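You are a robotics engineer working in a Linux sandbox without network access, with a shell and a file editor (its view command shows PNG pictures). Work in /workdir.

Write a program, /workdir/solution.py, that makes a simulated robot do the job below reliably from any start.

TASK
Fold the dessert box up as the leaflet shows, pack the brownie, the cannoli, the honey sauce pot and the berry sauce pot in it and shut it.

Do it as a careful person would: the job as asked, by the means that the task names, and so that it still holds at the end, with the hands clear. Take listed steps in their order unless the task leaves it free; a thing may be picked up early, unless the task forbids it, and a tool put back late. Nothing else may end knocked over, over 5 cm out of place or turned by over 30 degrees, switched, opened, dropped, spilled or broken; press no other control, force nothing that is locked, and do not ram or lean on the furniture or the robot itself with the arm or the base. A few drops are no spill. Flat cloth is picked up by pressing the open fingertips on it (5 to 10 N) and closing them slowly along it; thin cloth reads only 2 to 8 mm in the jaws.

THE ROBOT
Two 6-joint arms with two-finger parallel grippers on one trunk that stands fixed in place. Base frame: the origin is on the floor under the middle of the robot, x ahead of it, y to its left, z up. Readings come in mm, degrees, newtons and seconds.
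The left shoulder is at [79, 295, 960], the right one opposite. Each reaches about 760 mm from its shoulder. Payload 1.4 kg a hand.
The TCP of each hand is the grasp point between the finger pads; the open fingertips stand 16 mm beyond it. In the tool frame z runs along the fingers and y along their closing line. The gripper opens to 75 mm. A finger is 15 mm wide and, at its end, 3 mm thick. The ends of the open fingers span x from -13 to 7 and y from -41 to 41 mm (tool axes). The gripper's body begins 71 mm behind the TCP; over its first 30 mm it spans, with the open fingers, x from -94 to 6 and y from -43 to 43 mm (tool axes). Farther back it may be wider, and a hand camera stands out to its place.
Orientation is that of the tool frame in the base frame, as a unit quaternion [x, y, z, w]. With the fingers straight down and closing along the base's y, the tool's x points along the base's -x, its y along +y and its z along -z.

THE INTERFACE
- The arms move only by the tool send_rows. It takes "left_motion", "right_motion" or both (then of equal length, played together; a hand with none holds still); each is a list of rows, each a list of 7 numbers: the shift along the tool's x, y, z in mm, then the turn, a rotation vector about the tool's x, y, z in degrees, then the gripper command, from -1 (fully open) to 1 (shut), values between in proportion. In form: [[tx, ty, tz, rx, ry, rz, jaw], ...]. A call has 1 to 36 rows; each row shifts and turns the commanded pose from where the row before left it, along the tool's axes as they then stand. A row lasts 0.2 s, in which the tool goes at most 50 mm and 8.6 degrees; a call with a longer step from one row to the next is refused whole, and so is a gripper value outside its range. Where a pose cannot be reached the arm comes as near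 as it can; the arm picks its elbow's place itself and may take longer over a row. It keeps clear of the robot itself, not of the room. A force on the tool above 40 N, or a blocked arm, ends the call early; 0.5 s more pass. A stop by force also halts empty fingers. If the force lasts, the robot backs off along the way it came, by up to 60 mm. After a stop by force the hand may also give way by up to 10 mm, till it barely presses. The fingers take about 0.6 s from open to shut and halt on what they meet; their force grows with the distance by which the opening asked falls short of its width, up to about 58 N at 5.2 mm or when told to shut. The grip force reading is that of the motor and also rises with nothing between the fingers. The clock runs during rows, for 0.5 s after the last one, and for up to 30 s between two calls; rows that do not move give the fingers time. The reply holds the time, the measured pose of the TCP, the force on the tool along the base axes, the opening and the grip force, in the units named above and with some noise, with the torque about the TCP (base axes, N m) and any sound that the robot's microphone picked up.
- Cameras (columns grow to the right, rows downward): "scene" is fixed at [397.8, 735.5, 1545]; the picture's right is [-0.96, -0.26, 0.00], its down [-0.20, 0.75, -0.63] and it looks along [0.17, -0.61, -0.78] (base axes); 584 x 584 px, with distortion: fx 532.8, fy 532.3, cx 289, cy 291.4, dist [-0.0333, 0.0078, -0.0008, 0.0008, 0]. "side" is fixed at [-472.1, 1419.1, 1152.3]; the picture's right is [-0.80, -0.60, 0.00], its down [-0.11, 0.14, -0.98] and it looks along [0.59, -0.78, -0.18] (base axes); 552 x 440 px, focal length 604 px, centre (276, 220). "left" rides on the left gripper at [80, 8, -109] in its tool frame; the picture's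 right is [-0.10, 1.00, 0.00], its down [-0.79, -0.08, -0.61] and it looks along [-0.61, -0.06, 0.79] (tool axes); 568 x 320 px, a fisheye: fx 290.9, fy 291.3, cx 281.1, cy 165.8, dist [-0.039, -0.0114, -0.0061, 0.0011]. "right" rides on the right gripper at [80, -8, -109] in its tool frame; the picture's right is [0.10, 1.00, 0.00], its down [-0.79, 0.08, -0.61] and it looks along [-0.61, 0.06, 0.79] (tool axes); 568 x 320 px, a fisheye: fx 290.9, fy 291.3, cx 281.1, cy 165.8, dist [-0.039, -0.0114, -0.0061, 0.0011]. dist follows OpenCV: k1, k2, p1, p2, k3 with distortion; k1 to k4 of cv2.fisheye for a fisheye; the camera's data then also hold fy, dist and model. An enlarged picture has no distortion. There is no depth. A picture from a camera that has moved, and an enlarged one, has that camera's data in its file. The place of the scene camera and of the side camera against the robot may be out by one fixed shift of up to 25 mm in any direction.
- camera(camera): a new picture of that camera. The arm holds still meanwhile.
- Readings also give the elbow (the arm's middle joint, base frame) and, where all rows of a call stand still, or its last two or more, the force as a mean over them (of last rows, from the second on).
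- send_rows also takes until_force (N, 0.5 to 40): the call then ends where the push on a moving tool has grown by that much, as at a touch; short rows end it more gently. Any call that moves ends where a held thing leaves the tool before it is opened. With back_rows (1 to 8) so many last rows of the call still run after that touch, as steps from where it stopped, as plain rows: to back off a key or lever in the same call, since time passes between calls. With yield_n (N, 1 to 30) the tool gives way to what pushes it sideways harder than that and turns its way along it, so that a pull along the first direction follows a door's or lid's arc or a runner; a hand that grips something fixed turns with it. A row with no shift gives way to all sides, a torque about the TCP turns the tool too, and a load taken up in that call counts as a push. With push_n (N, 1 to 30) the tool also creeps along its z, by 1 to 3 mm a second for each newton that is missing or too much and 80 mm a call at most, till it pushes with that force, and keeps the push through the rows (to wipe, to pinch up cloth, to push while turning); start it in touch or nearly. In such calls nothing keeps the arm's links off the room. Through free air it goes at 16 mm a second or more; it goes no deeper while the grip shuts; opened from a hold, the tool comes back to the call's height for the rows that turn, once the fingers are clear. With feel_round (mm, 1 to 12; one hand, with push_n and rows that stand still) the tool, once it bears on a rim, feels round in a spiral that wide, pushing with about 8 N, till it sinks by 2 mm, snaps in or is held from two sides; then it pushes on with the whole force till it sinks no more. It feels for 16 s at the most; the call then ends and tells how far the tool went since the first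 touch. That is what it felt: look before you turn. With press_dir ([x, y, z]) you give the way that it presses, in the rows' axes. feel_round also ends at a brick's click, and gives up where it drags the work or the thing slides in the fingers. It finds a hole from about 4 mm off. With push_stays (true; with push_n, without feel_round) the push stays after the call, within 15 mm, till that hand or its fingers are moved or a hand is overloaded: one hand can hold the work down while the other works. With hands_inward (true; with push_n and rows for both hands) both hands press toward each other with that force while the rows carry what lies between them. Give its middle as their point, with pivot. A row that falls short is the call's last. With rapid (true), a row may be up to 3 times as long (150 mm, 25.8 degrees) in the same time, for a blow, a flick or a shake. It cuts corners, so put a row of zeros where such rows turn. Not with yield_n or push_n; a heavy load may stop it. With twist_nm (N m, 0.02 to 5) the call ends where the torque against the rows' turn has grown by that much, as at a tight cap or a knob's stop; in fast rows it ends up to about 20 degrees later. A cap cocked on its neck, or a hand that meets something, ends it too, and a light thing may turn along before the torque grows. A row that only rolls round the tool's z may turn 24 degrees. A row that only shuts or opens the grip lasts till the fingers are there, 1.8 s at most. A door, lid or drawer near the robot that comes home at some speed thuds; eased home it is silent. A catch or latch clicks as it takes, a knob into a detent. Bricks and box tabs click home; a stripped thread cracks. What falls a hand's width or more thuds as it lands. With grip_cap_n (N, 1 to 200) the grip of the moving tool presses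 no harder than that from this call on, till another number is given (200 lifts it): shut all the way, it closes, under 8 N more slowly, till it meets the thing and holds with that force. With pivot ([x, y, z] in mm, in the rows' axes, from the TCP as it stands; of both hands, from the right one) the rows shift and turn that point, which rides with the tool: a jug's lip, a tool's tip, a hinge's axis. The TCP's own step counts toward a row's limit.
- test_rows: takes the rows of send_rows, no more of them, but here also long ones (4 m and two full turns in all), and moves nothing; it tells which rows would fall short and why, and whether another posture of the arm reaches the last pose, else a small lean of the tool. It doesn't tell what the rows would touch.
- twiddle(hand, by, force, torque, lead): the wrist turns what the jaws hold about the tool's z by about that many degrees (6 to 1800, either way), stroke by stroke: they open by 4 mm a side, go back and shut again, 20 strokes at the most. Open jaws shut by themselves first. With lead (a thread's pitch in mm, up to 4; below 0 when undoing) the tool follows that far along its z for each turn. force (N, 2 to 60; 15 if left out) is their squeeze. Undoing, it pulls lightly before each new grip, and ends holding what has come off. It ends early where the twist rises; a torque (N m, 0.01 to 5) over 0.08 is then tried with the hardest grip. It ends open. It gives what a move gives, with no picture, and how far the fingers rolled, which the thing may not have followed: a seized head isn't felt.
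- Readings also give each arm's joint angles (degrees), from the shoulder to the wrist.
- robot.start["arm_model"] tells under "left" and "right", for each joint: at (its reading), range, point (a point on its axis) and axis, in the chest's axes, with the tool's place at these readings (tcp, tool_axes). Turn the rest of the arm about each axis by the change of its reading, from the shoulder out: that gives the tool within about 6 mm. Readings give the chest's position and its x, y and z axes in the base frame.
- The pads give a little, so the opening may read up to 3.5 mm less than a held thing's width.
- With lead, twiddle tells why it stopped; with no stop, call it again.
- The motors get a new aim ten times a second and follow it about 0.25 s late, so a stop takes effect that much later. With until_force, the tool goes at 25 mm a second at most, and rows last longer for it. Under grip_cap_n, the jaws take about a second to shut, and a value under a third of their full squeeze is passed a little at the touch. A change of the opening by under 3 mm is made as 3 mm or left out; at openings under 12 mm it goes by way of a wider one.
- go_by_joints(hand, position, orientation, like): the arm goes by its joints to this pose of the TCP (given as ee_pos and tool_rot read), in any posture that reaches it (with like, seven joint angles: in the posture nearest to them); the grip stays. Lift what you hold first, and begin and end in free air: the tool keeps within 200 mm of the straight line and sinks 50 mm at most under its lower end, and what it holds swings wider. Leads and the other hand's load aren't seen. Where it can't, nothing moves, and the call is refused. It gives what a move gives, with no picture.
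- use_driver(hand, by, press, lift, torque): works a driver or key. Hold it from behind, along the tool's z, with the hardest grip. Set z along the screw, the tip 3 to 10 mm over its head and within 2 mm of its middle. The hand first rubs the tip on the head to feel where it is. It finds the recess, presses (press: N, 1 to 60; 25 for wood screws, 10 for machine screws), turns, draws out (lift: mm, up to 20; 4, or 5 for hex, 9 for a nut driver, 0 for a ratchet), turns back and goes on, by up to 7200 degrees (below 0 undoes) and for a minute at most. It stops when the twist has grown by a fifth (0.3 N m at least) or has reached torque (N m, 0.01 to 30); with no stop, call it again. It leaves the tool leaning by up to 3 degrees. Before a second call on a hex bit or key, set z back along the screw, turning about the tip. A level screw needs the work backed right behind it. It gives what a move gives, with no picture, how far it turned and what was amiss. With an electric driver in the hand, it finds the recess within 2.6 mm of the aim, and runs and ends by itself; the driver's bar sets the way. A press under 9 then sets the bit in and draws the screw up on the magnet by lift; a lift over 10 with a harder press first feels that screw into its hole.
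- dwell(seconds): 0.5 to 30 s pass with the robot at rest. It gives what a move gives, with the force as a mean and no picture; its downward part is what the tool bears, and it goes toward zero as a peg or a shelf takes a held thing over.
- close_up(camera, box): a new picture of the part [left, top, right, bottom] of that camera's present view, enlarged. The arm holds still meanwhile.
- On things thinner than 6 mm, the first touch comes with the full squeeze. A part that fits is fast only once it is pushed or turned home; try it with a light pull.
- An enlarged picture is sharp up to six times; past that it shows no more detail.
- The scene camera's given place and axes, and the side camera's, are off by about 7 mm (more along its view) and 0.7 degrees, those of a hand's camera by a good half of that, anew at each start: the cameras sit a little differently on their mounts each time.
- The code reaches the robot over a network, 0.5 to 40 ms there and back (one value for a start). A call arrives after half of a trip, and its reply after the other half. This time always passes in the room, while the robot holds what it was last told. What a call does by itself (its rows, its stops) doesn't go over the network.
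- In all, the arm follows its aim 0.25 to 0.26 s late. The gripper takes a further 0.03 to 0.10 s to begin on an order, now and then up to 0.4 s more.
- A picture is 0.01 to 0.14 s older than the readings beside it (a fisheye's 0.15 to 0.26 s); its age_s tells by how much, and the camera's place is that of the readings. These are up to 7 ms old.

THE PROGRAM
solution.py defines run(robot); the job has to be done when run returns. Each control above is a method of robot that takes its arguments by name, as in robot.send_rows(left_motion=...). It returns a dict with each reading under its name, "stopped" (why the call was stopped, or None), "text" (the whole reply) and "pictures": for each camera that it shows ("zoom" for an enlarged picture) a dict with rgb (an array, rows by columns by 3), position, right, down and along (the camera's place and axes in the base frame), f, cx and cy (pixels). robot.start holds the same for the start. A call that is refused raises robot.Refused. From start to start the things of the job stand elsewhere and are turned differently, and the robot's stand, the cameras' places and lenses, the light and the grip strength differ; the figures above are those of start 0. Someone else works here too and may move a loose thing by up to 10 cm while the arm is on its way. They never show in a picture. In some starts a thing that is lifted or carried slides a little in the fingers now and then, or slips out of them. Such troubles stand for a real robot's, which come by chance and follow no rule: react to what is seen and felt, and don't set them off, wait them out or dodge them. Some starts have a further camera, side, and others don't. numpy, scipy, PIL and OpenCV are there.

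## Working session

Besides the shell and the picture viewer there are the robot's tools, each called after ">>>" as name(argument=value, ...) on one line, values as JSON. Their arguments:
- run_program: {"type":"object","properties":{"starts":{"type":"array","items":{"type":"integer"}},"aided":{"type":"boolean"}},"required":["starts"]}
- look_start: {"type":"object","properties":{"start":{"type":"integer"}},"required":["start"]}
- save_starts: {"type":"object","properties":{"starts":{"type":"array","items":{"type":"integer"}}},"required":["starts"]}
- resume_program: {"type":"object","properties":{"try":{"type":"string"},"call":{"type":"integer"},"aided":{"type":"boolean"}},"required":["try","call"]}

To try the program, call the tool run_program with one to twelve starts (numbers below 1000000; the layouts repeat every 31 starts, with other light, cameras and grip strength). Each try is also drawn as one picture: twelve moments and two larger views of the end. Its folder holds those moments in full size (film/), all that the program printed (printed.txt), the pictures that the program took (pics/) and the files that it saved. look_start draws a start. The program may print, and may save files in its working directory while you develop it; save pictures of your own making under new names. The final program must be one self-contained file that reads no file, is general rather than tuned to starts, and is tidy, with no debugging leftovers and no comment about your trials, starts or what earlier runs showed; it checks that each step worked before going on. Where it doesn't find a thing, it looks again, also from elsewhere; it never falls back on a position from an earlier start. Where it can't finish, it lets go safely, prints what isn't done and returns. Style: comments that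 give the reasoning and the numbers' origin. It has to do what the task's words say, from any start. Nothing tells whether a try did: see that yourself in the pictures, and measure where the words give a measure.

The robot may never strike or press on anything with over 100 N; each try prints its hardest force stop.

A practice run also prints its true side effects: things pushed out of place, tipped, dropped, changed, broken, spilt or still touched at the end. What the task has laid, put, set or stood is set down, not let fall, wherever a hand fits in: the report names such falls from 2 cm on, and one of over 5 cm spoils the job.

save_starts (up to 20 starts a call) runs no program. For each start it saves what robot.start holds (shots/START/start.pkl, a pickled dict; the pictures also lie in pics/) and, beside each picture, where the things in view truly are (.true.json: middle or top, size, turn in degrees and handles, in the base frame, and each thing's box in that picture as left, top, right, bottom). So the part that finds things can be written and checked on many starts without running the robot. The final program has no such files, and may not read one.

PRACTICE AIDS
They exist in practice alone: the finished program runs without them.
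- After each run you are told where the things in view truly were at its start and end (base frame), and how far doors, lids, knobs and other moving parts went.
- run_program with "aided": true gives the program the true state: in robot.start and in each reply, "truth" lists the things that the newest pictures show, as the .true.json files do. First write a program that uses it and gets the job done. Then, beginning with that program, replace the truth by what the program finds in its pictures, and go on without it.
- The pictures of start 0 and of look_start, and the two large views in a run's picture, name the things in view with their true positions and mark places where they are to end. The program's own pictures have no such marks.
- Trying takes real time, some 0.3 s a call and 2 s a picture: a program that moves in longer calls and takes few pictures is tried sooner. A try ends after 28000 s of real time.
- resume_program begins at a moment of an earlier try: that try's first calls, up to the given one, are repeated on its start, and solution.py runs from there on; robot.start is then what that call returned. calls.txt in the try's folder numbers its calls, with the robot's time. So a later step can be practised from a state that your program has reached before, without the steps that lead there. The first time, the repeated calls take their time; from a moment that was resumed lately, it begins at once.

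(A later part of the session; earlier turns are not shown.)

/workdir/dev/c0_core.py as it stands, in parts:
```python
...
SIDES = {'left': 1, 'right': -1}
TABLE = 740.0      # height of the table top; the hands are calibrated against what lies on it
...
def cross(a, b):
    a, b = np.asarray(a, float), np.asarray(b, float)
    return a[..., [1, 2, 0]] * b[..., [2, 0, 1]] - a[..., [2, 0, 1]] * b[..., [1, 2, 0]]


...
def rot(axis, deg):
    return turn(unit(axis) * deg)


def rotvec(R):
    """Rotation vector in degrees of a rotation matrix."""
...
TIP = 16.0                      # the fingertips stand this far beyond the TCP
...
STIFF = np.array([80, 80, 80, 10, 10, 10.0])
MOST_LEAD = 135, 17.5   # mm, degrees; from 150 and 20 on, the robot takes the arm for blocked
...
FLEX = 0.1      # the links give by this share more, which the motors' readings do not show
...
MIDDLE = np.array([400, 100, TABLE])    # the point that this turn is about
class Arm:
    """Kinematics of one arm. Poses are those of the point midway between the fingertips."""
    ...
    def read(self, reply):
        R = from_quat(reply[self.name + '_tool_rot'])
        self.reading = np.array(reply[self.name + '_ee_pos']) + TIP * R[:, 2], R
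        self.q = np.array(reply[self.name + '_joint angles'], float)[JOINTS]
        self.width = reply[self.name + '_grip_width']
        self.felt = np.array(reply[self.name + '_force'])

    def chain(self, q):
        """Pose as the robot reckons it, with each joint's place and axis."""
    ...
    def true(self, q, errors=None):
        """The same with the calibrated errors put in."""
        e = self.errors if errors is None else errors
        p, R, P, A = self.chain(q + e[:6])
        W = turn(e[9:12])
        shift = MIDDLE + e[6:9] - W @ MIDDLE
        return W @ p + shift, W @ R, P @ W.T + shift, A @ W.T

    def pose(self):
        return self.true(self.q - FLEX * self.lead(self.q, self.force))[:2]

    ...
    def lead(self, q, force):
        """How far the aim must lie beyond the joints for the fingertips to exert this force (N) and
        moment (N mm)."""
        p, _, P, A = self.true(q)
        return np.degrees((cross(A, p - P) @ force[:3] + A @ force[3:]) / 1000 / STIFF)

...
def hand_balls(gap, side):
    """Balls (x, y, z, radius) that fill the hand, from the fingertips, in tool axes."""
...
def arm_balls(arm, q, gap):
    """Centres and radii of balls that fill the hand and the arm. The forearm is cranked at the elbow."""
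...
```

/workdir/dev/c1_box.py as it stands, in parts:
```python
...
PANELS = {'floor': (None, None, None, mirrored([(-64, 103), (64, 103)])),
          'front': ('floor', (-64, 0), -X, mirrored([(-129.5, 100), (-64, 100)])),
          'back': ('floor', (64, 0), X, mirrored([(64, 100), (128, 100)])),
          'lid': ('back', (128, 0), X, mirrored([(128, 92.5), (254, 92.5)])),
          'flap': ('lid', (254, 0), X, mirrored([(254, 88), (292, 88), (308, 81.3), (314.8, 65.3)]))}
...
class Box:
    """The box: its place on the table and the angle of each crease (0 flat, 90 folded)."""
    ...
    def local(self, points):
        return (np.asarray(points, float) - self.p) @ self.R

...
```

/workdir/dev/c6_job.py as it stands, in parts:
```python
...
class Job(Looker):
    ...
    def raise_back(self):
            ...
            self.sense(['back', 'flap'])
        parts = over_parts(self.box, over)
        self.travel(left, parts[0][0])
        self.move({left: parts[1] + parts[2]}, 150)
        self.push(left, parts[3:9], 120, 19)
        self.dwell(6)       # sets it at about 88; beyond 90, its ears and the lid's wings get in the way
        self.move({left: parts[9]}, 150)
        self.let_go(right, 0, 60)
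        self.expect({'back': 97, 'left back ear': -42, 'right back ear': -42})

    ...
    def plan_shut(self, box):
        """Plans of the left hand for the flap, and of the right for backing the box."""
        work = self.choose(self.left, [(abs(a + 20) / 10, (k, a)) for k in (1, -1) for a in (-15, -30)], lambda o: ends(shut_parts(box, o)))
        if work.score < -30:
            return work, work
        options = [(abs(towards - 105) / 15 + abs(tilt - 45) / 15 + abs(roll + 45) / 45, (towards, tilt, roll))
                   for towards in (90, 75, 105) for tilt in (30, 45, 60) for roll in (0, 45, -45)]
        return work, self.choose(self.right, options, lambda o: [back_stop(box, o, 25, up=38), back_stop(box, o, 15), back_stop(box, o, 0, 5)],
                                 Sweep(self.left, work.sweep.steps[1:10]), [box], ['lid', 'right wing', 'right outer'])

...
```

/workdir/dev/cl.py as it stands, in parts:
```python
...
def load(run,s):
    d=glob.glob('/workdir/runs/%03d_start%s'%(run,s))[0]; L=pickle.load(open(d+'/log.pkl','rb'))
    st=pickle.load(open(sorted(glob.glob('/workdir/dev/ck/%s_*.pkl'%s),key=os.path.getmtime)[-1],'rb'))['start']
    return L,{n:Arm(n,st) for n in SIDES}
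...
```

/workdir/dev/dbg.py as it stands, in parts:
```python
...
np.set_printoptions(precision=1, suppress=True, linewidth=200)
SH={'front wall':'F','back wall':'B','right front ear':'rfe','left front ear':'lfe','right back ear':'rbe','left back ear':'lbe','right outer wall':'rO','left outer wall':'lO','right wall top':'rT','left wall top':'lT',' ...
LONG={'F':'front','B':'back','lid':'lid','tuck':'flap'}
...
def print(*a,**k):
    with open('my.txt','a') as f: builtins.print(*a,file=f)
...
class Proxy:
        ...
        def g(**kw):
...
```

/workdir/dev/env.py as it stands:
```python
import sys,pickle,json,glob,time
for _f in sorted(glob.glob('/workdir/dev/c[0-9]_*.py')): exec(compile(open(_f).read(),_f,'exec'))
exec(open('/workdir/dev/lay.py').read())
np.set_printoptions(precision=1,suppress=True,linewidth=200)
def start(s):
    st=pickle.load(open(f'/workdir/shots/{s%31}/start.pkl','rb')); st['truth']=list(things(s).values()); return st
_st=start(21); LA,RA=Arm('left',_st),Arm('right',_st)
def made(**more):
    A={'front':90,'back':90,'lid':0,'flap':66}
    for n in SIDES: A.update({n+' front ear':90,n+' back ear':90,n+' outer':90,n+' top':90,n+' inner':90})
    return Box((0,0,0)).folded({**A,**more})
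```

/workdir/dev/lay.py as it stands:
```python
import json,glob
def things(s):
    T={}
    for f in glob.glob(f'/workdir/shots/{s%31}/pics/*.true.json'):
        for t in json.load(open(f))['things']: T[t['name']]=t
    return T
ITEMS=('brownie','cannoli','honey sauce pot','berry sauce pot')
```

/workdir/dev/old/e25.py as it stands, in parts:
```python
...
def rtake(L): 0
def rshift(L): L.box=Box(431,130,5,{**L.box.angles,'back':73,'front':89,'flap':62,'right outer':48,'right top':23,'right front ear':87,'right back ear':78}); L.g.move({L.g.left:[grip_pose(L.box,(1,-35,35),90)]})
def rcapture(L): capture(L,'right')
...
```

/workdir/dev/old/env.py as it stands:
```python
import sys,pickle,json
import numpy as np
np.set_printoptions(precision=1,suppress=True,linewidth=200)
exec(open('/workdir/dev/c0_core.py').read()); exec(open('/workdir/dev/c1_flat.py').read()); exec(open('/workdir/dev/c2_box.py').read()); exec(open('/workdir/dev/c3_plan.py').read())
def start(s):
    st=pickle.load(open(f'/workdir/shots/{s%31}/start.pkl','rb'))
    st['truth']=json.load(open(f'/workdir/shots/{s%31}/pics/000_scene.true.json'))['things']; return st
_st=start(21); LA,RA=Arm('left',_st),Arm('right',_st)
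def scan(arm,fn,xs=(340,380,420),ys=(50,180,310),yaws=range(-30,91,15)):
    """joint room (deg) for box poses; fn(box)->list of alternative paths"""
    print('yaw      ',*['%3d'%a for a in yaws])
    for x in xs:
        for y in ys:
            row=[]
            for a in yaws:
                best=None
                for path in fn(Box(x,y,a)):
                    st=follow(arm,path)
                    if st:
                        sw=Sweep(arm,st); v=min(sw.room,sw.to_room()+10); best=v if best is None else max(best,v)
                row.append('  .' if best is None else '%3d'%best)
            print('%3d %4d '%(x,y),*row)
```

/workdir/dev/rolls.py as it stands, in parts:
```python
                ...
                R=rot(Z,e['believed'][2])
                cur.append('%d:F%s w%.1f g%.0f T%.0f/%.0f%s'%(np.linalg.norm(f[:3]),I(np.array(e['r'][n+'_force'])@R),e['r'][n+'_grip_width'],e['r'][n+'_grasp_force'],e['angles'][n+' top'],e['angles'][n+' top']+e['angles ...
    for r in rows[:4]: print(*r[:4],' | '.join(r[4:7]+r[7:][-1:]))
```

```bash
cd /workdir && cat > dev/hist.py <<'E'
"""hist.py run panel from-fn until-fn [starts]: how an angle went"""
exec(open('/workdir/dev/env.py').read())
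for d in sorted(glob.glob('/workdir/runs/0%s_start*'%sys.argv[1])):
    if sys.argv[5:] and d.split('start')[-1] not in sys.argv[5:]: continue
    L=pickle.load(open(d+'/log.pkl','rb')); on=False; last=None; out=[]; seen=0
    for e in L:
        fn=[w[0] for w in e['where']]
        if sys.argv[3] in fn: on=True
        if sys.argv[4] in fn: seen+=1
        elif seen: break
        if not on: continue
        v=e['angles'].get(sys.argv[2])
        if v is not None and (last is None or abs(v-last)>=1): out.append('%s%s:%.0f'%(fn[0][:6],'' if not seen else seen,v)); last=v
    print(d[-2:],*out[-14:])
E
python3 dev/hist.py 73 back fold_ear roll_side; python3 dev/hist.py 71 back fold_ear roll_side 33 35 41 42
```

```text
62
63 travel:84 fold_e:82 lift_s:86 lift_s:87 carry:85 roll_s11:88
65 travel:86 fold_e:92 fold_e:84 fold_e:82 lift_s:89 lift_s:91 carry:88 roll_s7:87
68 travel:84 fold_e:82 lift_s:87 carry:85
71 travel:83 fold_e:89 fold_e:85 fold_e:82 lift_s:84 carry:82 roll_s9:83
74 travel:85 fold_e:87 fold_e:82 lift_s:88
76 travel:87 fold_e:93 fold_e:88 fold_e:82 lift_s:88 lift_s:89
79 travel:91 fold_e:94 fold_e:92 fold_e:88 fold_e:82 lift_s:89 carry:87 roll_s8:81 roll_s11:79
81 travel:85 fold_e:93 fold_e:92 fold_e:90 fold_e:82 lift_s:88 lift_s:90 roll_s7:89
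83 travel:87 fold_e:92 fold_e:85 fold_e:82 lift_s:90 lift_s:91 roll_s6:86
85 travel:86 fold_e:88 fold_e:82 lift_s:91 lift_s:92 roll_s3:91 roll_s5:89
88 travel:84 fold_e:89 fold_e:83 fold_e:82 lift_s:84 lift_s:85 lift_s:86 carry:84
33 travel:85 fold_e:92 fold_e:83 lift_s:89 lift_s:92 lift_s:86 roll_s8:85
35 travel:86 fold_e:87 fold_e:83 lift_s:91 lift_s:92 lift_s:91 carry:88
41 travel:84 fold_e:84 fold_e:80 lift_s:85 carry:81 roll_s6:82 roll_s10:83 roll_s12:88
42 travel:90 fold_e:89 fold_e:87 fold_e:86 fold_e:91 fold_e:83 lift_s:91 roll_s4:89
```

```bash
cd /workdir && python3 - <<'E'
exec(open('/workdir/dev/env.py').read())
for run,s,a,b in ((73,71,233,246),(73,83,205,221),(73,63,216,225),(71,41,0,0),(73,88,208,224),(73,81,210,218)):
    L=pickle.load(open('/workdir/runs/%03d_start%d/log.pkl'%(run,s),'rb'))
    if not a: a=[e['n'] for e in L if e['where'][0][0]=='roll_side'][0]; b=a+10
    print(s)
    for e in L:
        if a<=e['n']<=b:
            A=e['angles']; print(e['n'],e['where'][0][1]%100,*['%s=%.1f'%(k.replace('right ',''),A[k]) for k in ('back','front','right back ear','right front ear','right outer','right top','right inner','lid')],'w%.1f g%.0f'%(e['r']['right_grip_width'],e['r']['right_grasp_force']),'tilt',e['box'][-1],'z',e['box'][2])
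E
```

```text
71
233 34 back=82.5 front=92.1 back ear=90.7 front ear=90.1 outer=44.6 top=44.6 inner=3.2 lid=-0.7 w74.8 g0 tilt 0 z 741.0
234 58 back=82.5 front=92.1 back ear=90.7 front ear=90.1 outer=44.6 top=44.6 inner=3.2 lid=-0.7 w74.8 g0 tilt 0 z 741.0
235 59 back=82.5 front=92.1 back ear=90.7 front ear=90.1 outer=85.0 top=67.8 inner=6.6 lid=-0.7 w74.8 g0 tilt 0 z 741.0
236 59 back=82.5 front=92.1 back ear=91.1 front ear=90.1 outer=88.3 top=77.6 inner=14.9 lid=-0.7 w70.0 g0 tilt 0 z 741.0
237 60 back=82.6 front=91.3 back ear=91.2 front ear=90.1 outer=89.8 top=68.9 inner=88.3 lid=-0.7 w33.7 g4 tilt 0 z 741.0
238 62 back=83.1 front=91.3 back ear=89.7 front ear=89.7 outer=90.1 top=66.7 inner=113.3 lid=-0.7 w8.5 g54 tilt 0 z 741.0
239 72 back=83.3 front=91.3 back ear=89.7 front ear=89.7 outer=90.1 top=68.3 inner=111.7 lid=-0.7 w9.2 g10 tilt 0 z 741.0
240 75 back=83.4 front=91.3 back ear=89.5 front ear=89.6 outer=89.4 top=72.8 inner=100.1 lid=-0.7 w16.3 g11 tilt 0 z 741.0
241 77 back=83.4 front=91.3 back ear=89.5 front ear=89.6 outer=89.5 top=72.4 inner=101.0 lid=-0.7 w15.6 g9 tilt 0 z 741.0
242 75 back=83.4 front=91.3 back ear=89.5 front ear=89.6 outer=89.5 top=72.3 inner=101.1 lid=-0.7 w15.6 g8 tilt 0 z 741.0
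243 77 back=83.4 front=91.3 back ear=89.6 front ear=89.6 outer=89.6 top=71.8 inner=102.0 lid=-0.7 w15.0 g14 tilt 0 z 741.0
244 75 back=83.4 front=91.3 back ear=89.6 front ear=89.6 outer=89.6 top=71.7 inner=102.2 lid=-0.7 w15.3 g5 tilt 0 z 741.0
245 77 back=83.4 front=91.3 back ear=89.6 front ear=89.6 outer=89.5 top=71.7 inner=102.2 lid=-0.7 w15.3 g6 tilt 0 z 741.0
246 75 back=83.4 front=91.3 back ear=89.6 front ear=89.6 outer=89.5 top=71.7 inner=102.3 lid=-0.7 w15.0 g10 tilt 0 z 741.0
83
205 34 back=90.4 front=92.2 back ear=93.9 front ear=88.4 outer=45.5 top=45.1 inner=1.5 lid=-0.4 w74.7 g0 tilt 0 z 741.0
206 58 back=90.4 front=92.2 back ear=93.9 front ear=88.4 outer=45.5 top=45.1 inner=1.5 lid=-0.4 w74.7 g0 tilt 0 z 741.0
207 59 back=90.4 front=92.1 back ear=93.9 front ear=89.4 outer=86.8 top=73.2 inner=5.6 lid=-0.4 w74.7 g1 tilt 0 z 741.0
208 59 back=90.4 front=92.1 back ear=93.9 front ear=89.5 outer=88.6 top=76.9 inner=15.6 lid=-0.4 w69.8 g1 tilt 0 z 741.0
209 60 back=86.2 front=91.3 back ear=92.5 front ear=89.6 outer=90.0 top=69.0 inner=91.1 lid=-0.4 w32.5 g5 tilt 0 z 741.0
210 62 back=85.3 front=91.4 back ear=89.8 front ear=89.7 outer=90.2 top=64.0 inner=115.8 lid=-0.4 w8.4 g56 tilt 0 z 742.0
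211 72 back=85.3 front=91.3 back ear=89.8 front ear=89.8 outer=90.2 top=67.9 inner=112.1 lid=-0.4 w9.3 g10 tilt 0 z 741.0
212 75 back=85.3 front=91.3 back ear=89.5 front ear=89.6 outer=89.4 top=72.8 inner=100.2 lid=-0.4 w16.1 g10 tilt 0 z 741.0
213 77 back=85.3 front=91.3 back ear=89.5 front ear=89.6 outer=89.4 top=72.6 inner=100.5 lid=-0.4 w16.1 g9 tilt 0 z 741.0
214 75 back=85.3 front=91.3 back ear=89.5 front ear=89.6 outer=89.4 top=72.6 inner=100.6 lid=-0.4 w16.1 g9 tilt 0 z 741.0
215 77 back=85.3 front=91.3 back ear=89.5 front ear=89.6 outer=89.5 top=72.5 inner=100.8 lid=-0.4 w15.8 g8 tilt 0 z 741.0
216 75 back=85.3 front=91.3 back ear=89.5 front ear=89.6 outer=89.5 top=72.4 inner=100.9 lid=-0.4 w15.8 g8 tilt 0 z 741.0
217 77 back=85.3 front=91.3 back ear=89.5 front ear=89.6 outer=89.5 top=72.3 inner=101.1 lid=-0.4 w15.8 g7 tilt 0 z 741.0
218 75 back=85.3 front=91.3 back ear=89.5 front ear=89.6 outer=89.5 top=72.2 inner=101.3 lid=-0.4 w15.5 g11 tilt 0 z 741.0
219 77 back=85.3 front=91.3 back ear=89.5 front ear=89.6 outer=89.5 top=71.9 inner=101.8 lid=-0.4 w15.2 g15 tilt 0 z 741.0
220 79 back=85.4 front=91.4 back ear=89.5 front ear=89.5 outer=88.1 top=65.4 inner=75.9 lid=-0.4 w34.1 g0 tilt 0 z 741.0
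63
216 58 back=84.9 front=92.1 back ear=86.3 front ear=88.6 outer=46.8 top=43.0 inner=5.0 lid=-0.7 w75.0 g0 tilt 0 z 742.0
217 59 back=84.9 front=92.1 back ear=88.5 front ear=89.4 outer=82.9 top=68.5 inner=8.8 lid=-0.7 w75.0 g0 tilt 0 z 741.0
218 59 back=84.9 front=92.1 back ear=89.3 front ear=89.5 outer=88.3 top=77.6 inner=15.1 lid=-0.7 w70.1 g0 tilt 0 z 741.0
219 60 back=84.9 front=91.3 back ear=89.6 front ear=89.6 outer=89.8 top=70.2 inner=86.8 lid=-0.7 w32.5 g4 tilt 0 z 741.0
220 62 back=84.8 front=91.3 back ear=89.7 front ear=89.7 outer=90.1 top=66.9 inner=113.1 lid=-0.7 w8.4 g58 tilt 0 z 741.0
221 72 back=84.8 front=91.3 back ear=89.6 front ear=89.6 outer=90.0 top=69.5 inner=110.5 lid=-0.7 w9.6 g12 tilt 0 z 741.0
222 75 back=84.8 front=91.3 back ear=89.6 front ear=89.6 outer=89.8 top=71.4 inner=107.7 lid=-0.7 w14.6 g0 tilt 0 z 741.0
223 77 back=85.0 front=91.2 back ear=90.0 front ear=90.0 outer=90.4 top=91.6 inner=88.8 lid=-0.7 w9.9 g19 tilt 0 z 741.0
224 79 back=87.7 front=91.2 back ear=89.5 front ear=89.6 outer=89.6 top=92.7 inner=86.6 lid=-0.7 w33.8 g0 tilt 0 z 741.0
41
315 11 back=81.2 front=92.2 back ear=87.5 front ear=88.3 outer=44.0 top=44.5 inner=1.4 lid=-9.2 w74.9 g0 tilt 0 z 741.0
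316 12 back=81.2 front=92.1 back ear=87.6 front ear=89.2 outer=80.8 top=73.0 inner=6.0 lid=-9.2 w74.9 g0 tilt 0 z 741.0
317 12 back=81.6 front=92.1 back ear=93.9 front ear=89.5 outer=87.8 top=79.3 inner=13.5 lid=-9.2 w70.0 g0 tilt 0 z 741.0
318 13 back=82.3 front=91.3 back ear=91.6 front ear=89.6 outer=89.7 top=70.1 inner=81.6 lid=-9.2 w36.8 g1 tilt 0 z 742.0
319 13 back=82.6 front=91.3 back ear=91.1 front ear=89.6 outer=89.7 top=69.9 inner=88.1 lid=-9.2 w31.8 g2 tilt 0 z 742.0
320 13 back=82.7 front=91.3 back ear=91.1 front ear=89.6 outer=89.7 top=70.3 inner=88.1 lid=-9.2 w31.8 g2 tilt 0 z 741.0
321 15 back=83.2 front=91.3 back ear=89.7 front ear=89.7 outer=90.1 top=67.3 inner=112.6 lid=-9.2 w8.4 g55 tilt 0 z 741.0
322 25 back=83.4 front=91.3 back ear=89.6 front ear=89.6 outer=90.0 top=69.7 inner=110.3 lid=-9.2 w9.4 g12 tilt 0 z 741.0
323 28 back=83.5 front=91.3 back ear=89.6 front ear=89.6 outer=89.8 top=71.0 inner=108.0 lid=-9.2 w14.0 g2 tilt 0 z 741.0
324 30 back=87.5 front=91.2 back ear=90.0 front ear=89.9 outer=90.4 top=92.2 inner=88.2 lid=-9.2 w9.8 g7 tilt 0 z 741.0
325 32 back=87.7 front=91.2 back ear=89.5 front ear=89.6 outer=89.6 top=92.6 inner=86.8 lid=-9.2 w33.6 g0 tilt 0 z 741.0
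88
208 58 back=84.4 front=92.2 back ear=91.2 front ear=88.4 outer=44.6 top=48.9 inner=6.1 lid=-0.7 w74.9 g0 tilt 0 z 741.0
209 59 back=84.4 front=92.2 back ear=91.2 front ear=89.1 outer=76.2 top=77.2 inner=9.9 lid=-0.7 w74.9 g0 tilt 0 z 741.0
210 59 back=84.4 front=92.2 back ear=91.2 front ear=89.4 outer=83.6 top=82.1 inner=14.4 lid=-0.7 w70.0 g0 tilt 0 z 741.0
211 60 back=84.4 front=91.3 back ear=91.2 front ear=89.6 outer=89.9 top=69.2 inner=87.9 lid=-0.7 w32.2 g2 tilt 0 z 742.0
212 60 back=84.4 front=91.3 back ear=91.2 front ear=89.6 outer=89.9 top=69.3 inner=88.0 lid=-0.7 w32.5 g3 tilt 0 z 741.0
213 62 back=84.4 front=91.3 back ear=89.9 front ear=89.8 outer=90.3 top=63.0 inner=116.8 lid=-0.7 w8.4 g57 tilt 0 z 741.0
214 72 back=84.4 front=91.3 back ear=89.7 front ear=89.7 outer=90.1 top=69.1 inner=110.9 lid=-0.7 w10.1 g9 tilt 0 z 741.0
215 75 back=84.4 front=91.3 back ear=89.6 front ear=89.6 outer=89.8 top=69.8 inner=108.8 lid=-0.7 w14.3 g1 tilt 0 z 741.0
216 77 back=84.4 front=91.3 back ear=89.6 front ear=89.6 outer=89.9 top=69.4 inner=109.3 lid=-0.7 w11.9 g10 tilt 0 z 741.0
217 75 back=84.4 front=91.3 back ear=89.6 front ear=89.6 outer=89.8 top=69.8 inner=108.9 lid=-0.7 w15.0 g1 tilt 0 z 741.0
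218 77 back=84.4 front=91.3 back ear=89.6 front ear=89.6 outer=90.0 top=69.3 inner=109.5 lid=-0.7 w11.9 g16 tilt 0 z 741.0
219 75 back=84.4 front=91.3 back ear=89.6 front ear=89.6 outer=89.8 top=69.7 inner=109.1 lid=-0.7 w15.0 g0 tilt 0 z 741.0
220 77 back=84.4 front=91.3 back ear=89.7 front ear=89.7 outer=90.1 top=69.4 inner=110.7 lid=-0.7 w10.8 g29 tilt 0 z 741.0
221 75 back=84.4 front=91.3 back ear=89.6 front ear=89.6 outer=89.8 top=70.5 inner=108.6 lid=-0.7 w14.0 g0 tilt 0 z 741.0
222 77 back=84.4 front=91.2 back ear=90.0 front ear=90.0 outer=90.4 top=72.3 inner=107.8 lid=-0.7 w10.8 g14 tilt 0 z 741.0
223 79 back=84.4 front=91.2 back ear=89.5 front ear=89.6 outer=89.6 top=88.4 inner=91.0 lid=-0.7 w33.9 g0 tilt 0 z 741.0
81
210 58 back=89.8 front=92.1 back ear=93.3 front ear=90.1 outer=45.6 top=45.0 inner=4.3 lid=-0.0 w74.9 g0 tilt 0 z 741.0
211 59 back=89.8 front=92.1 back ear=93.3 front ear=90.1 outer=82.7 top=72.1 inner=8.4 lid=-0.0 w74.9 g0 tilt 0 z 741.0
212 59 back=89.8 front=92.1 back ear=93.3 front ear=90.1 outer=89.0 top=75.2 inner=17.4 lid=-0.0 w70.1 g0 tilt 0 z 741.0
213 60 back=88.9 front=91.3 back ear=93.2 front ear=89.6 outer=89.9 top=68.9 inner=83.0 lid=-0.0 w33.1 g1 tilt 0 z 742.0
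214 60 back=88.9 front=91.3 back ear=93.2 front ear=89.6 outer=89.9 top=68.8 inner=90.9 lid=-0.0 w30.7 g3 tilt 0 z 741.0
215 62 back=88.8 front=91.3 back ear=89.8 front ear=89.8 outer=90.3 top=63.2 inner=116.6 lid=-0.0 w8.4 g54 tilt 0 z 742.0
216 72 back=88.8 front=91.2 back ear=90.0 front ear=90.0 outer=90.4 top=81.1 inner=99.2 lid=-0.0 w10.6 g10 tilt 0 z 741.0
217 79 back=88.8 front=91.2 back ear=89.6 front ear=89.6 outer=89.6 top=83.1 inner=96.2 lid=-0.0 w33.6 g0 tilt 0 z 742.0
```

```bash
cd /workdir && cat > dev/rolls2.py <<'E'
exec(open('/workdir/dev/env.py').read())
I=lambda v:'('+','.join('%d'%round(x) for x in v)+')'
for run in ('71','73'):
  for d in sorted(glob.glob('/workdir/runs/0%s_start*'%run)):
    no=d.split('start')[-1]; L=pickle.load(open(d+'/log.pkl','rb')); fs=glob.glob('/workdir/dev/ck/%s_*.pkl'%no)
    if not fs: continue
    st=pickle.load(open(fs[0],'rb'))['start']; A={n:Arm(n,st) for n in SIDES}; T=L[-1]['T']; prev=None; cnt=0
    for e in L:
        if e['where'][0][0]=='roll_side':
            for n,arm in A.items():
                f=e['arms'][n][1]
                if 25<np.linalg.norm(f[:3])<26.5 and e['r'][n+'_grip_width']>5 and cnt<3:
                    cnt+=1
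                    t=e['box']; box=Box((*(rot(Z,T[2])@(np.array([*t[:2],TABLE])-MIDDLE)+MIDDLE)[:2]+T[:2],t[3]+T[2])); out=[no,n[0]]
                    for ee in (prev,e):
                        arm.goal,arm.force,arm.gap,arm.errors=ee['arms'][n]; arm.read(ee['r']); g=arm.true(arm.goal); p,R=arm.pose(); Rb=box.R.T@R
                        out+=['tip',I(box.local(p)),'palm',I(box.local(p+R@[6,0,-87])),'rot',I(rotvec(R@g[1].T)@box.R),'y',I(np.degrees(Rb[:,1][[0,2]])*np.sign(Rb[1,1])),'|']
                    print(*out,'F',I(arm.felt@box.R),'M',I(100*np.array(e['r'][n+'_wrist_torque'])@box.R),'T%.0f'%e['angles'][n+' top'],'B%.0f'%prev['angles']['back'],'q',I(arm.q[3:]))
        prev=e
E
python3 dev/rolls2.py | awk '$2=="r"'; python3 dev/rolls2.py | awk '$2=="l"' | head -5
```

```text
33 r tip (28,-103,16) palm (-34,-100,78) rot (-1,1,1) y (1,-2) | tip (29,-101,14) palm (-39,-95,70) rot (-1,1,2) y (2,-3) | F (-13,-5,28) M (41,88,54) T68 B85 q (8,126,46)
33 r tip (28,-103,11) palm (-34,-101,73) rot (-1,1,0) y (1,-1) | tip (29,-101,10) palm (-37,-97,68) rot (0,3,2) y (2,-3) | F (-12,-5,29) M (55,132,70) T70 B85 q (7,123,44)
35 r tip (24,-106,19) palm (-38,-101,81) rot (-1,1,0) y (2,-2) | tip (27,-104,17) palm (-41,-97,72) rot (-1,1,1) y (3,-3) | F (-11,-2,28) M (28,103,30) T80 B88 q (9,124,39)
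41 r tip (25,-99,12) palm (-37,-97,73) rot (1,0,1) y (1,0) | tip (28,-97,11) palm (-38,-94,67) rot (2,2,2) y (2,-1) | F (-10,-4,29) M (71,158,84) T70 B83 q (-9,111,22)
42 r tip (27,-97,20) palm (-36,-96,80) rot (1,-1,1) y (1,0) | tip (29,-91,21) palm (-40,-85,74) rot (0,0,1) y (3,-2) | F (-12,-7,24) M (68,66,67) T69 B89 q (36,131,52)
63 r tip (26,-101,13) palm (-35,-99,75) rot (0,1,1) y (1,-1) | tip (28,-98,10) palm (-38,-94,67) rot (1,2,2) y (2,-2) | F (-14,-4,30) M (71,104,66) T70 B85 q (-5,114,22)
65 r tip (26,-105,14) palm (-35,-102,76) rot (-1,1,0) y (1,-1) | tip (31,-101,22) palm (-34,-99,80) rot (2,3,2) y (2,-1) | F (-8,-3,24) M (55,137,67) T68 B87 q (4,120,34)
65 r tip (13,-105,12) palm (-46,-102,76) rot (0,3,0) y (2,-1) | tip (18,-104,16) palm (-47,-99,74) rot (0,4,2) y (2,-3) | F (-16,-7,34) M (113,112,78) T71 B87 q (6,121,33)
68 r tip (28,-104,13) palm (-33,-101,75) rot (-1,1,0) y (1,-2) | tip (30,-99,17) palm (-35,-97,75) rot (2,3,3) y (1,-1) | F (-6,-1,20) M (14,134,60) T66 B85 q (1,119,34)
68 r tip (14,-105,11) palm (-46,-103,74) rot (-1,3,1) y (1,-1) | tip (18,-102,10) palm (-47,-99,69) rot (1,4,3) y (1,-2) | F (-12,-4,30) M (56,155,88) T68 B85 q (0,119,33)
71 r tip (25,-105,10) palm (-36,-102,72) rot (0,2,0) y (2,-1) | tip (29,-102,17) palm (-37,-99,74) rot (2,3,2) y (2,-1) | F (-6,0,20) M (41,123,50) T68 B83 q (1,115,25)
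71 r tip (21,-104,7) palm (-39,-101,70) rot (0,2,0) y (2,-1) | tip (27,-102,16) palm (-39,-99,74) rot (2,3,2) y (2,-1) | F (-7,0,22) M (45,121,58) T67 B83 q (1,114,25)
74 r tip (27,-106,24) palm (-36,-103,84) rot (0,-1,1) y (1,-1) | tip (29,-102,23) palm (-39,-94,76) rot (-1,0,1) y (4,-4) | F (-9,-2,25) M (41,86,64) T81 B88 q (30,131,52)
76 r tip (29,-103,18) palm (-34,-101,78) rot (0,0,1) y (1,-1) | tip (30,-99,21) palm (-37,-93,76) rot (0,1,1) y (3,-3) | F (-9,-6,27) M (34,127,48) T80 B89 q (30,133,54)
79 r tip (15,-108,14) palm (-44,-103,77) rot (-1,3,0) y (2,-2) | tip (19,-106,17) palm (-45,-100,75) rot (0,4,2) y (2,-3) | F (-14,-7,33) M (94,147,77) T70 B85 q (6,123,39)
81 r tip (27,-102,18) palm (-35,-100,78) rot (0,0,1) y (2,0) | tip (29,-97,22) palm (-39,-91,77) rot (0,1,1) y (3,-2) | F (-10,-7,26) M (61,101,55) T81 B89 q (34,130,52)
83 r tip (29,-104,13) palm (-32,-102,75) rot (-1,1,0) y (0,-1) | tip (34,-101,18) palm (-32,-99,76) rot (2,3,2) y (1,-1) | F (-7,-2,21) M (43,145,81) T68 B85 q (0,118,32)
83 r tip (15,-106,11) palm (-45,-103,75) rot (-1,3,1) y (1,-2) | tip (20,-102,17) palm (-45,-100,76) rot (2,4,3) y (1,-1) | F (-10,-3,24) M (50,135,77) T68 B85 q (0,117,32)
85 r tip (26,-105,22) palm (-37,-102,83) rot (0,0,1) y (2,-1) | tip (29,-101,23) palm (-40,-94,76) rot (0,0,1) y (4,-3) | F (-10,-4,25) M (28,91,41) T80 B89 q (29,129,52)
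88 r tip (25,-104,17) palm (-37,-101,78) rot (-1,0,0) y (1,-1) | tip (25,-101,14) palm (-42,-96,69) rot (0,1,1) y (2,-3) | F (-12,-5,28) M (56,118,63) T69 B84 q (5,126,37)
33 l tip (26,103,17) palm (-36,102,78) rot (-2,1,-2) y (-2,-1) | tip (27,102,15) palm (-39,94,71) rot (1,2,-2) y (-4,3) | F (-9,2,29) M (-59,145,-39) T94 B90 q (20,135,65)
35 l tip (26,100,15) palm (-36,100,77) rot (-2,1,-2) y (-1,-1) | tip (28,99,13) palm (-39,92,69) rot (0,2,-2) y (-3,3) | F (-10,4,29) M (-74,149,-75) T94 B89 q (4,133,54)
41 l tip (18,105,17) palm (-43,102,79) rot (0,1,-2) y (-1,1) | tip (19,101,10) palm (-46,95,67) rot (0,3,-2) y (-3,3) | F (-12,0,30) M (-25,146,-41) T90 B89 q (-11,115,22)
42 l tip (22,105,15) palm (-41,103,76) rot (-1,0,-2) y (-1,0) | tip (25,103,14) palm (-42,97,70) rot (0,2,-3) y (-3,2) | F (-14,4,34) M (-56,158,-65) T92 B89 q (-26,116,18)
63 l tip (22,100,20) palm (-41,100,80) rot (-1,0,-3) y (-1,-1) | tip (24,98,16) palm (-43,92,72) rot (-1,2,-3) y (-3,2) | F (-13,4,33) M (-39,159,-73) T93 B88 q (-24,118,26)
```

```bash
cd /workdir && cat > /tmp/t1.py <<'E'
exec(open('/workdir/dev/env.py').read())
I=lambda v:'('+','.join('%d'%round(x) for x in v)+')'
for run,no,n in ((73,83,211),(73,65,227),(73,65,256),(73,68,256),(73,71,239),(73,81,216),(73,63,221),(73,88,214),(73,74,232)):
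    L=pickle.load(open('/workdir/runs/%03d_start%d/log.pkl'%(run,no),'rb')); st=pickle.load(open(glob.glob('/workdir/dev/ck/%s_*.pkl'%no)[0],'rb'))['start']; arm=Arm('right',st)
    e=[e for e in L if e['n']==n][0]; arm.goal,arm.force,arm.gap,arm.errors=e['arms']['right']; arm.read(e['r']); q=arm.goal
    lead,(p,R)=(1+FLEX)*arm.lead(q,arm.force),arm.chain(q)[:2]
    for share in np.arange(1,0,-0.03):
        aim=q+share*lead; p1,R1=arm.chain(np.clip(aim,arm.limits[:,0]+2,arm.limits[:,1]-2))[:2]
        if np.linalg.norm(p1-p)<MOST_LEAD[0] and np.linalg.norm(rotvec(R1@R.T))<MOST_LEAD[1]: break
    print(no,'goal',q.round(),'lead',lead.round(1),'q-goal',(arm.q-q).round(1),'share %.2f'%share,'%.0f mm %.0f deg'%(np.linalg.norm(p1-p),np.linalg.norm(rotvec(R1@R.T))),'F',I(arm.felt))
print(arm.limits.T)
E
python3 /tmp/t1.py
```

```text
83 goal [ 49.  48.  95.  -2. 122.  33.] lead [-2.4  7.9  3.2  3.8 -0.2  0.2] q-goal [-1.  -0.2 -0.7  2.9 -4.4 -0.8] share 1.00 117 mm 15 deg F (-7,-3,21)
65 goal [ 49.  47.  98.   1. 125.  35.] lead [-2.4  7.8  3.2  3.7 -0.2  0.2] q-goal [-1.  -1.1 -0.2  3.4 -4.8 -0.5] share 1.00 111 mm 15 deg F (-7,-4,24)
65 goal [ 49.  48.  97.   1. 124.  34.] lead [-2.4  7.9  3.2  3.8 -0.2  0.2] q-goal [-0.  -0.3 -0.5  4.7 -3.  -0.4] share 1.00 113 mm 15 deg F (-15,-9,34)
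68 goal [ 50.  48.  95.  -2. 123.  34.] lead [-2.4  8.   3.3  3.8 -0.2  0.2] q-goal [-0.6 -0.4 -0.1  2.9 -4.5 -0.3] share 1.00 118 mm 15 deg F (-6,-2,20)
71 goal [ 46.  50.  93.  -2. 119.  25.] lead [-2.1  8.2  3.4  4.2 -0.3  0.2] q-goal [-0.8 -0.2 -0.3  3.2 -4.3 -0.2] share 1.00 123 mm 16 deg F (-6,-1,20)
81 goal [ 54.  66.  58.  33. 131.  53.] lead [-3.5  9.5  4.6  2.5 -0.   0.2] q-goal [ 0.1  0.7 -1.3  1.9 -1.2 -0.6] share 0.94 133 mm 16 deg F (-11,-6,26)
63 goal [ 43.  47.  99.  -7. 117.  23.] lead [-2.   8.   3.3  4.2 -0.3  0.2] q-goal [-0.   0.5  0.5  1.6 -2.7 -0.3] share 1.00 119 mm 16 deg F (-13,-7,30)
88 goal [ 54.  50.  90.   3. 127.  37.] lead [-2.8  8.3  3.6  3.5 -0.1  0.2] q-goal [ 0.2  0.8 -0.2  1.5 -1.  -0.2] share 1.00 123 mm 16 deg F (-11,-6,28)
74 goal [ 57.  64.  61.  27. 130.  53.] lead [-3.4  9.4  4.4  2.5 -0.   0.2] q-goal [ 0.3  1.6 -2.8  2.8  0.5 -0.7] share 0.94 133 mm 16 deg F (-10,-2,25)
[[-148.  -88.    2.  -88.    2. -118.]
 [ 173.  118.  175.   88.  178.  118.]]
```

```bash
cd /workdir && ls runs/073_start83/ | head -8; ls runs/073_start83/pics | wc -l; ls runs/073_start83/pics | sed -n '1,12p'; ls runs/073_start83/film; sed -n '205,216p' runs/073_start83/calls.txt | cut -c1-150; cat runs/073_start83/printed.txt | head
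```

```text
calls.txt
film
film.png
log.pkl
my.txt
pics
printed.txt
see001.pkl
292
000_left.json
000_left.png
000_right.json
000_right.png
000_scene.json
000_scene.png
000_side.json
000_side.png
001_left.json
001_left.png
002_right.json
002_right.png
00_0s.png
01_40s.png
02_81s.png
03_120s.png
04_172s.png
05_247s.png
06_345s.png
07_477s.png
08_657s.png
09_773s.png
10_905s.png
11_1025s.png
205 391.6 s send_rows
206 393.0 s send_rows
207 394.9 s send_rows
208 396.5 s send_rows
209 400.0 s send_rows
210 402.0 s send_rows
211 404.5 s send_rows
212 405.7 s send_rows
213 407.6 s send_rows
214 408.8 s send_rows
215 410.7 s send_rows
216 411.9 s send_rows
```

```bash
cd /workdir && python3 dev/lg.py 73 83 240 252 r | cut -c1-120; for s in 65 68 71; do ls runs/073_start$s/film | tr '\n' ' '; echo; done; python3 -c "
from PIL import Image
im=Image.open('runs/073_start83/film/07_477s.png'); print(im.size)"
```

```text
240 457 roll_side:2075 R(23,-98,19) e(-8,10,4)/4 f(10,-1,-25) F(-12,-3,24) w16  rT=73 rI=100
241 459 roll_side:2077 R(23,-98,19) e(-8,10,3)/4 f(10,-1,-25) F(-11,-4,25) w16 
242 460 roll_side:2075 R(23,-98,20) e(-8,11,4)/4 f(11,-1,-27) F(-10,-1,24) w16 
243 462 roll_side:2077 R(23,-98,20) e(-8,10,4)/4 f(11,-1,-27) F(-10,-2,26) w16 
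244 463 roll_side:2075 R(23,-98,19) e(-8,11,4)/4 f(11,-1,-29) F(-10,-1,27) w16 
245 465 roll_side:2077 R(23,-98,19) e(-8,11,4)/4 f(11,-1,-29) F(-10,0,27) w16 
246 466 roll_side:2075 R(23,-98,19) e(-8,11,4)/4 f(11,-1,-29) F(-10,-1,27) w16 
247 469 roll_side:2077 R(23,-98,19) e(-8,10,4)/4 f(11,-1,-29) F(-11,-3,28) w16  rI=101
248 472 roll_side:2079 R(-30,-104,85) e(2,0,-2)/0 f(0,0,0) F(5,4,-2) w34  rO=87 rT=58 rI=74
251 473 regain:312 R(-30,-105,83) e(2,-1,-4)/0 f(0,0,0) F(-1,-2,0) w34 
252 477 travel:1134 R(-67,-171,192) e(-3,1,-4)/0 f(0,0,0) F(-8,-5,-2) w74  rT=55 rI=72
00_0s.png 01_37s.png 02_86s.png 03_133s.png 04_215s.png 05_309s.png 06_489s.png 07_676s.png 08_837s.png 09_982s.png 10_1210s.png 11_1350s.png 
00_0s.png 01_33s.png 02_72s.png 03_114s.png 04_163s.png 05_237s.png 06_376s.png 07_526s.png 08_688s.png 09_811s.png 10_952s.png 11_1063s.png 
00_0s.png 01_33s.png 02_73s.png 03_103s.png 04_150s.png 05_216s.png 06_310s.png 07_451s.png 08_622s.png 09_737s.png 10_866s.png 11_1004s.png 
(640, 400)
```

View /workdir/runs/073_start83/film/07_477s.png

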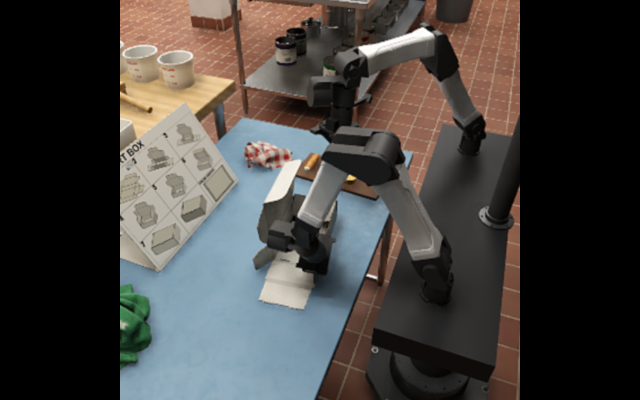

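```bash
cd /workdir && cat > /tmp/t1.py <<'E'
exec(open('/workdir/dev/env.py').read())
I=lambda v:'('+','.join('%d'%round(x) for x in v)+')'
for run,no,n in ((73,83,211),(73,83,239),(73,65,227),(73,68,256),(73,71,239),(73,65,256),(73,81,216),(73,63,221),(73,88,214),(73,74,232)):
    L=pickle.load(open('/workdir/runs/%03d_start%d/log.pkl'%(run,no),'rb')); st=pickle.load(open(glob.glob('/workdir/dev/ck/%s_*.pkl'%no)[0],'rb'))['start']; A={k:Arm(k,st) for k in SIDES}
    e=[e for e in L if e['n']==n][0]; T=L[-1]['T']; t=e['box']; box=Box((*(rot(Z,T[2])@(np.array([*t[:2],TABLE])-MIDDLE)+MIDDLE)[:2]+T[:2],t[3]+T[2]),{**dict.fromkeys(PANELS,0.),**e['angles']})
    for k,a in A.items(): a.goal,a.force,a.gap,a.errors=e['arms'][k]; a.read(e['r'])
    arm=A['right']; p,R,P,Ax=arm.chain(arm.q); tcp=p-TIP*R[:,2]
    tau=(cross(Ax,tcp-P)@arm.felt)/1000+Ax@np.array(e['r']['right_wrist_torque'])
    implied=arm.q-np.degrees(tau/STIFF); mine=arm.goal+1.1*arm.lead(arm.goal,arm.force)
    c,r=arm_balls(arm,arm.q,arm.width); c2,r2=arm_balls(A['left'],A['left'].q,2); D=cdist(c,c2)-r[:,None]-r2; i,j=np.unravel_index(D.argmin(),D.shape)
    low=np.argsort(c[:,2]-r); low=[k for k in low if k>=34][:1]
    print(no,'implied-mine',(implied-mine).round(1),'tau',tau.round(2),'arms %.0f'%D.min(),i,I(box.local(c[i])),j,I(box.local(c2[j])),'low',[(k,I(box.local(c[k]))) for k in low],'wrist',I(box.local(c[-14])))
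print(len(hand_balls(0,1)))
E
python3 /tmp/t1.py
```

```text
83 implied-mine [ 0.  -1.9 -1.6 -0.1  0.   1.1] tau [ 1.9 -8.6 -3.2 -0.1 -0.7 -0.4] arms 59 43 (-35,-73,199) 41 (-63,37,194) low [(np.int64(41), '(-129,-111,47)')] wrist (-64,-99,172)
83 implied-mine [ 0.2 -2.2 -0.1 -1.2 -1.1  1. ] tau [ 2.2 -9.6 -3.2  0.  -0.7 -0.3] arms 61 43 (-46,-75,199) 41 (-68,37,193) low [(np.int64(41), '(-143,-112,49)')] wrist (-75,-101,173)
65 implied-mine [ 0.2 -2.3 -1.1 -1.1 -2.   1.6] tau [ 1.7 -9.2 -3.2  0.1 -0.5 -0.4] arms 63 43 (-36,-72,203) 41 (-59,42,196) low [(np.int64(41), '(-132,-109,52)')] wrist (-66,-99,176)
68 implied-mine [ 0.4 -2.7 -1.1 -0.2 -1.3  1.6] tau [ 1.9 -8.1 -3.2 -0.1 -0.5 -0.4] arms 56 43 (-37,-71,198) 41 (-61,36,193) low [(np.int64(41), '(-133,-108,47)')] wrist (-66,-98,171)
71 implied-mine [-0.1 -2.1 -0.9  1.6 -0.6  0.8] tau [ 2.  -8.7 -3.8 -0.5 -0.6 -0.2] arms 51 43 (-37,-79,199) 41 (-61,23,191) low [(np.int64(41), '(-135,-108,45)')] wrist (-69,-98,170)
65 implied-mine [ 0.7  0.7 -1.7 -4.2 -2.   1.8] tau [  2.4 -12.3  -2.8   0.9  -0.1  -0.4] arms 56 43 (-48,-67,196) 41 (-63,42,196) low [(np.int64(41), '(-145,-108,47)')] wrist (-77,-94,171)
81 implied-mine [ 1.8 -0.5 -2.7 -5.6 -2.1  1.8] tau [  2.6 -11.7  -4.3   0.9   0.2  -0.5] arms 40 43 (-50,-51,188) 41 (-70,41,195) low [(np.int64(41), '(-134,-100,42)')] wrist (-73,-88,169)
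63 implied-mine [ 0.6  0.5 -0.7 -3.1 -1.   1.1] tau [  2.  -11.3  -3.    0.1  -0.3  -0.3] arms 17 43 (-41,-71,192) 41 (-66,-5,187) low [(np.int64(41), '(-137,-103,37)')] wrist (-72,-91,163)
88 implied-mine [ 1.   1.  -0.9 -1.2 -0.8  1.4] tau [  2.8 -11.9  -4.2  -0.1  -0.   -0.3] arms 65 43 (-50,-62,188) 41 (-65,56,198) low [(np.int64(41), '(-139,-106,37)')] wrist (-77,-92,163)
74 implied-mine [ 0.8  1.2 -3.2  2.1  1.   0.9] tau [  4.1 -12.4  -5.7  -0.3  -0.1  -0.3] arms 40 43 (-53,-51,186) 41 (-69,41,197) low [(np.int64(41), '(-134,-103,39)')] wrist (-76,-88,167)
42
```

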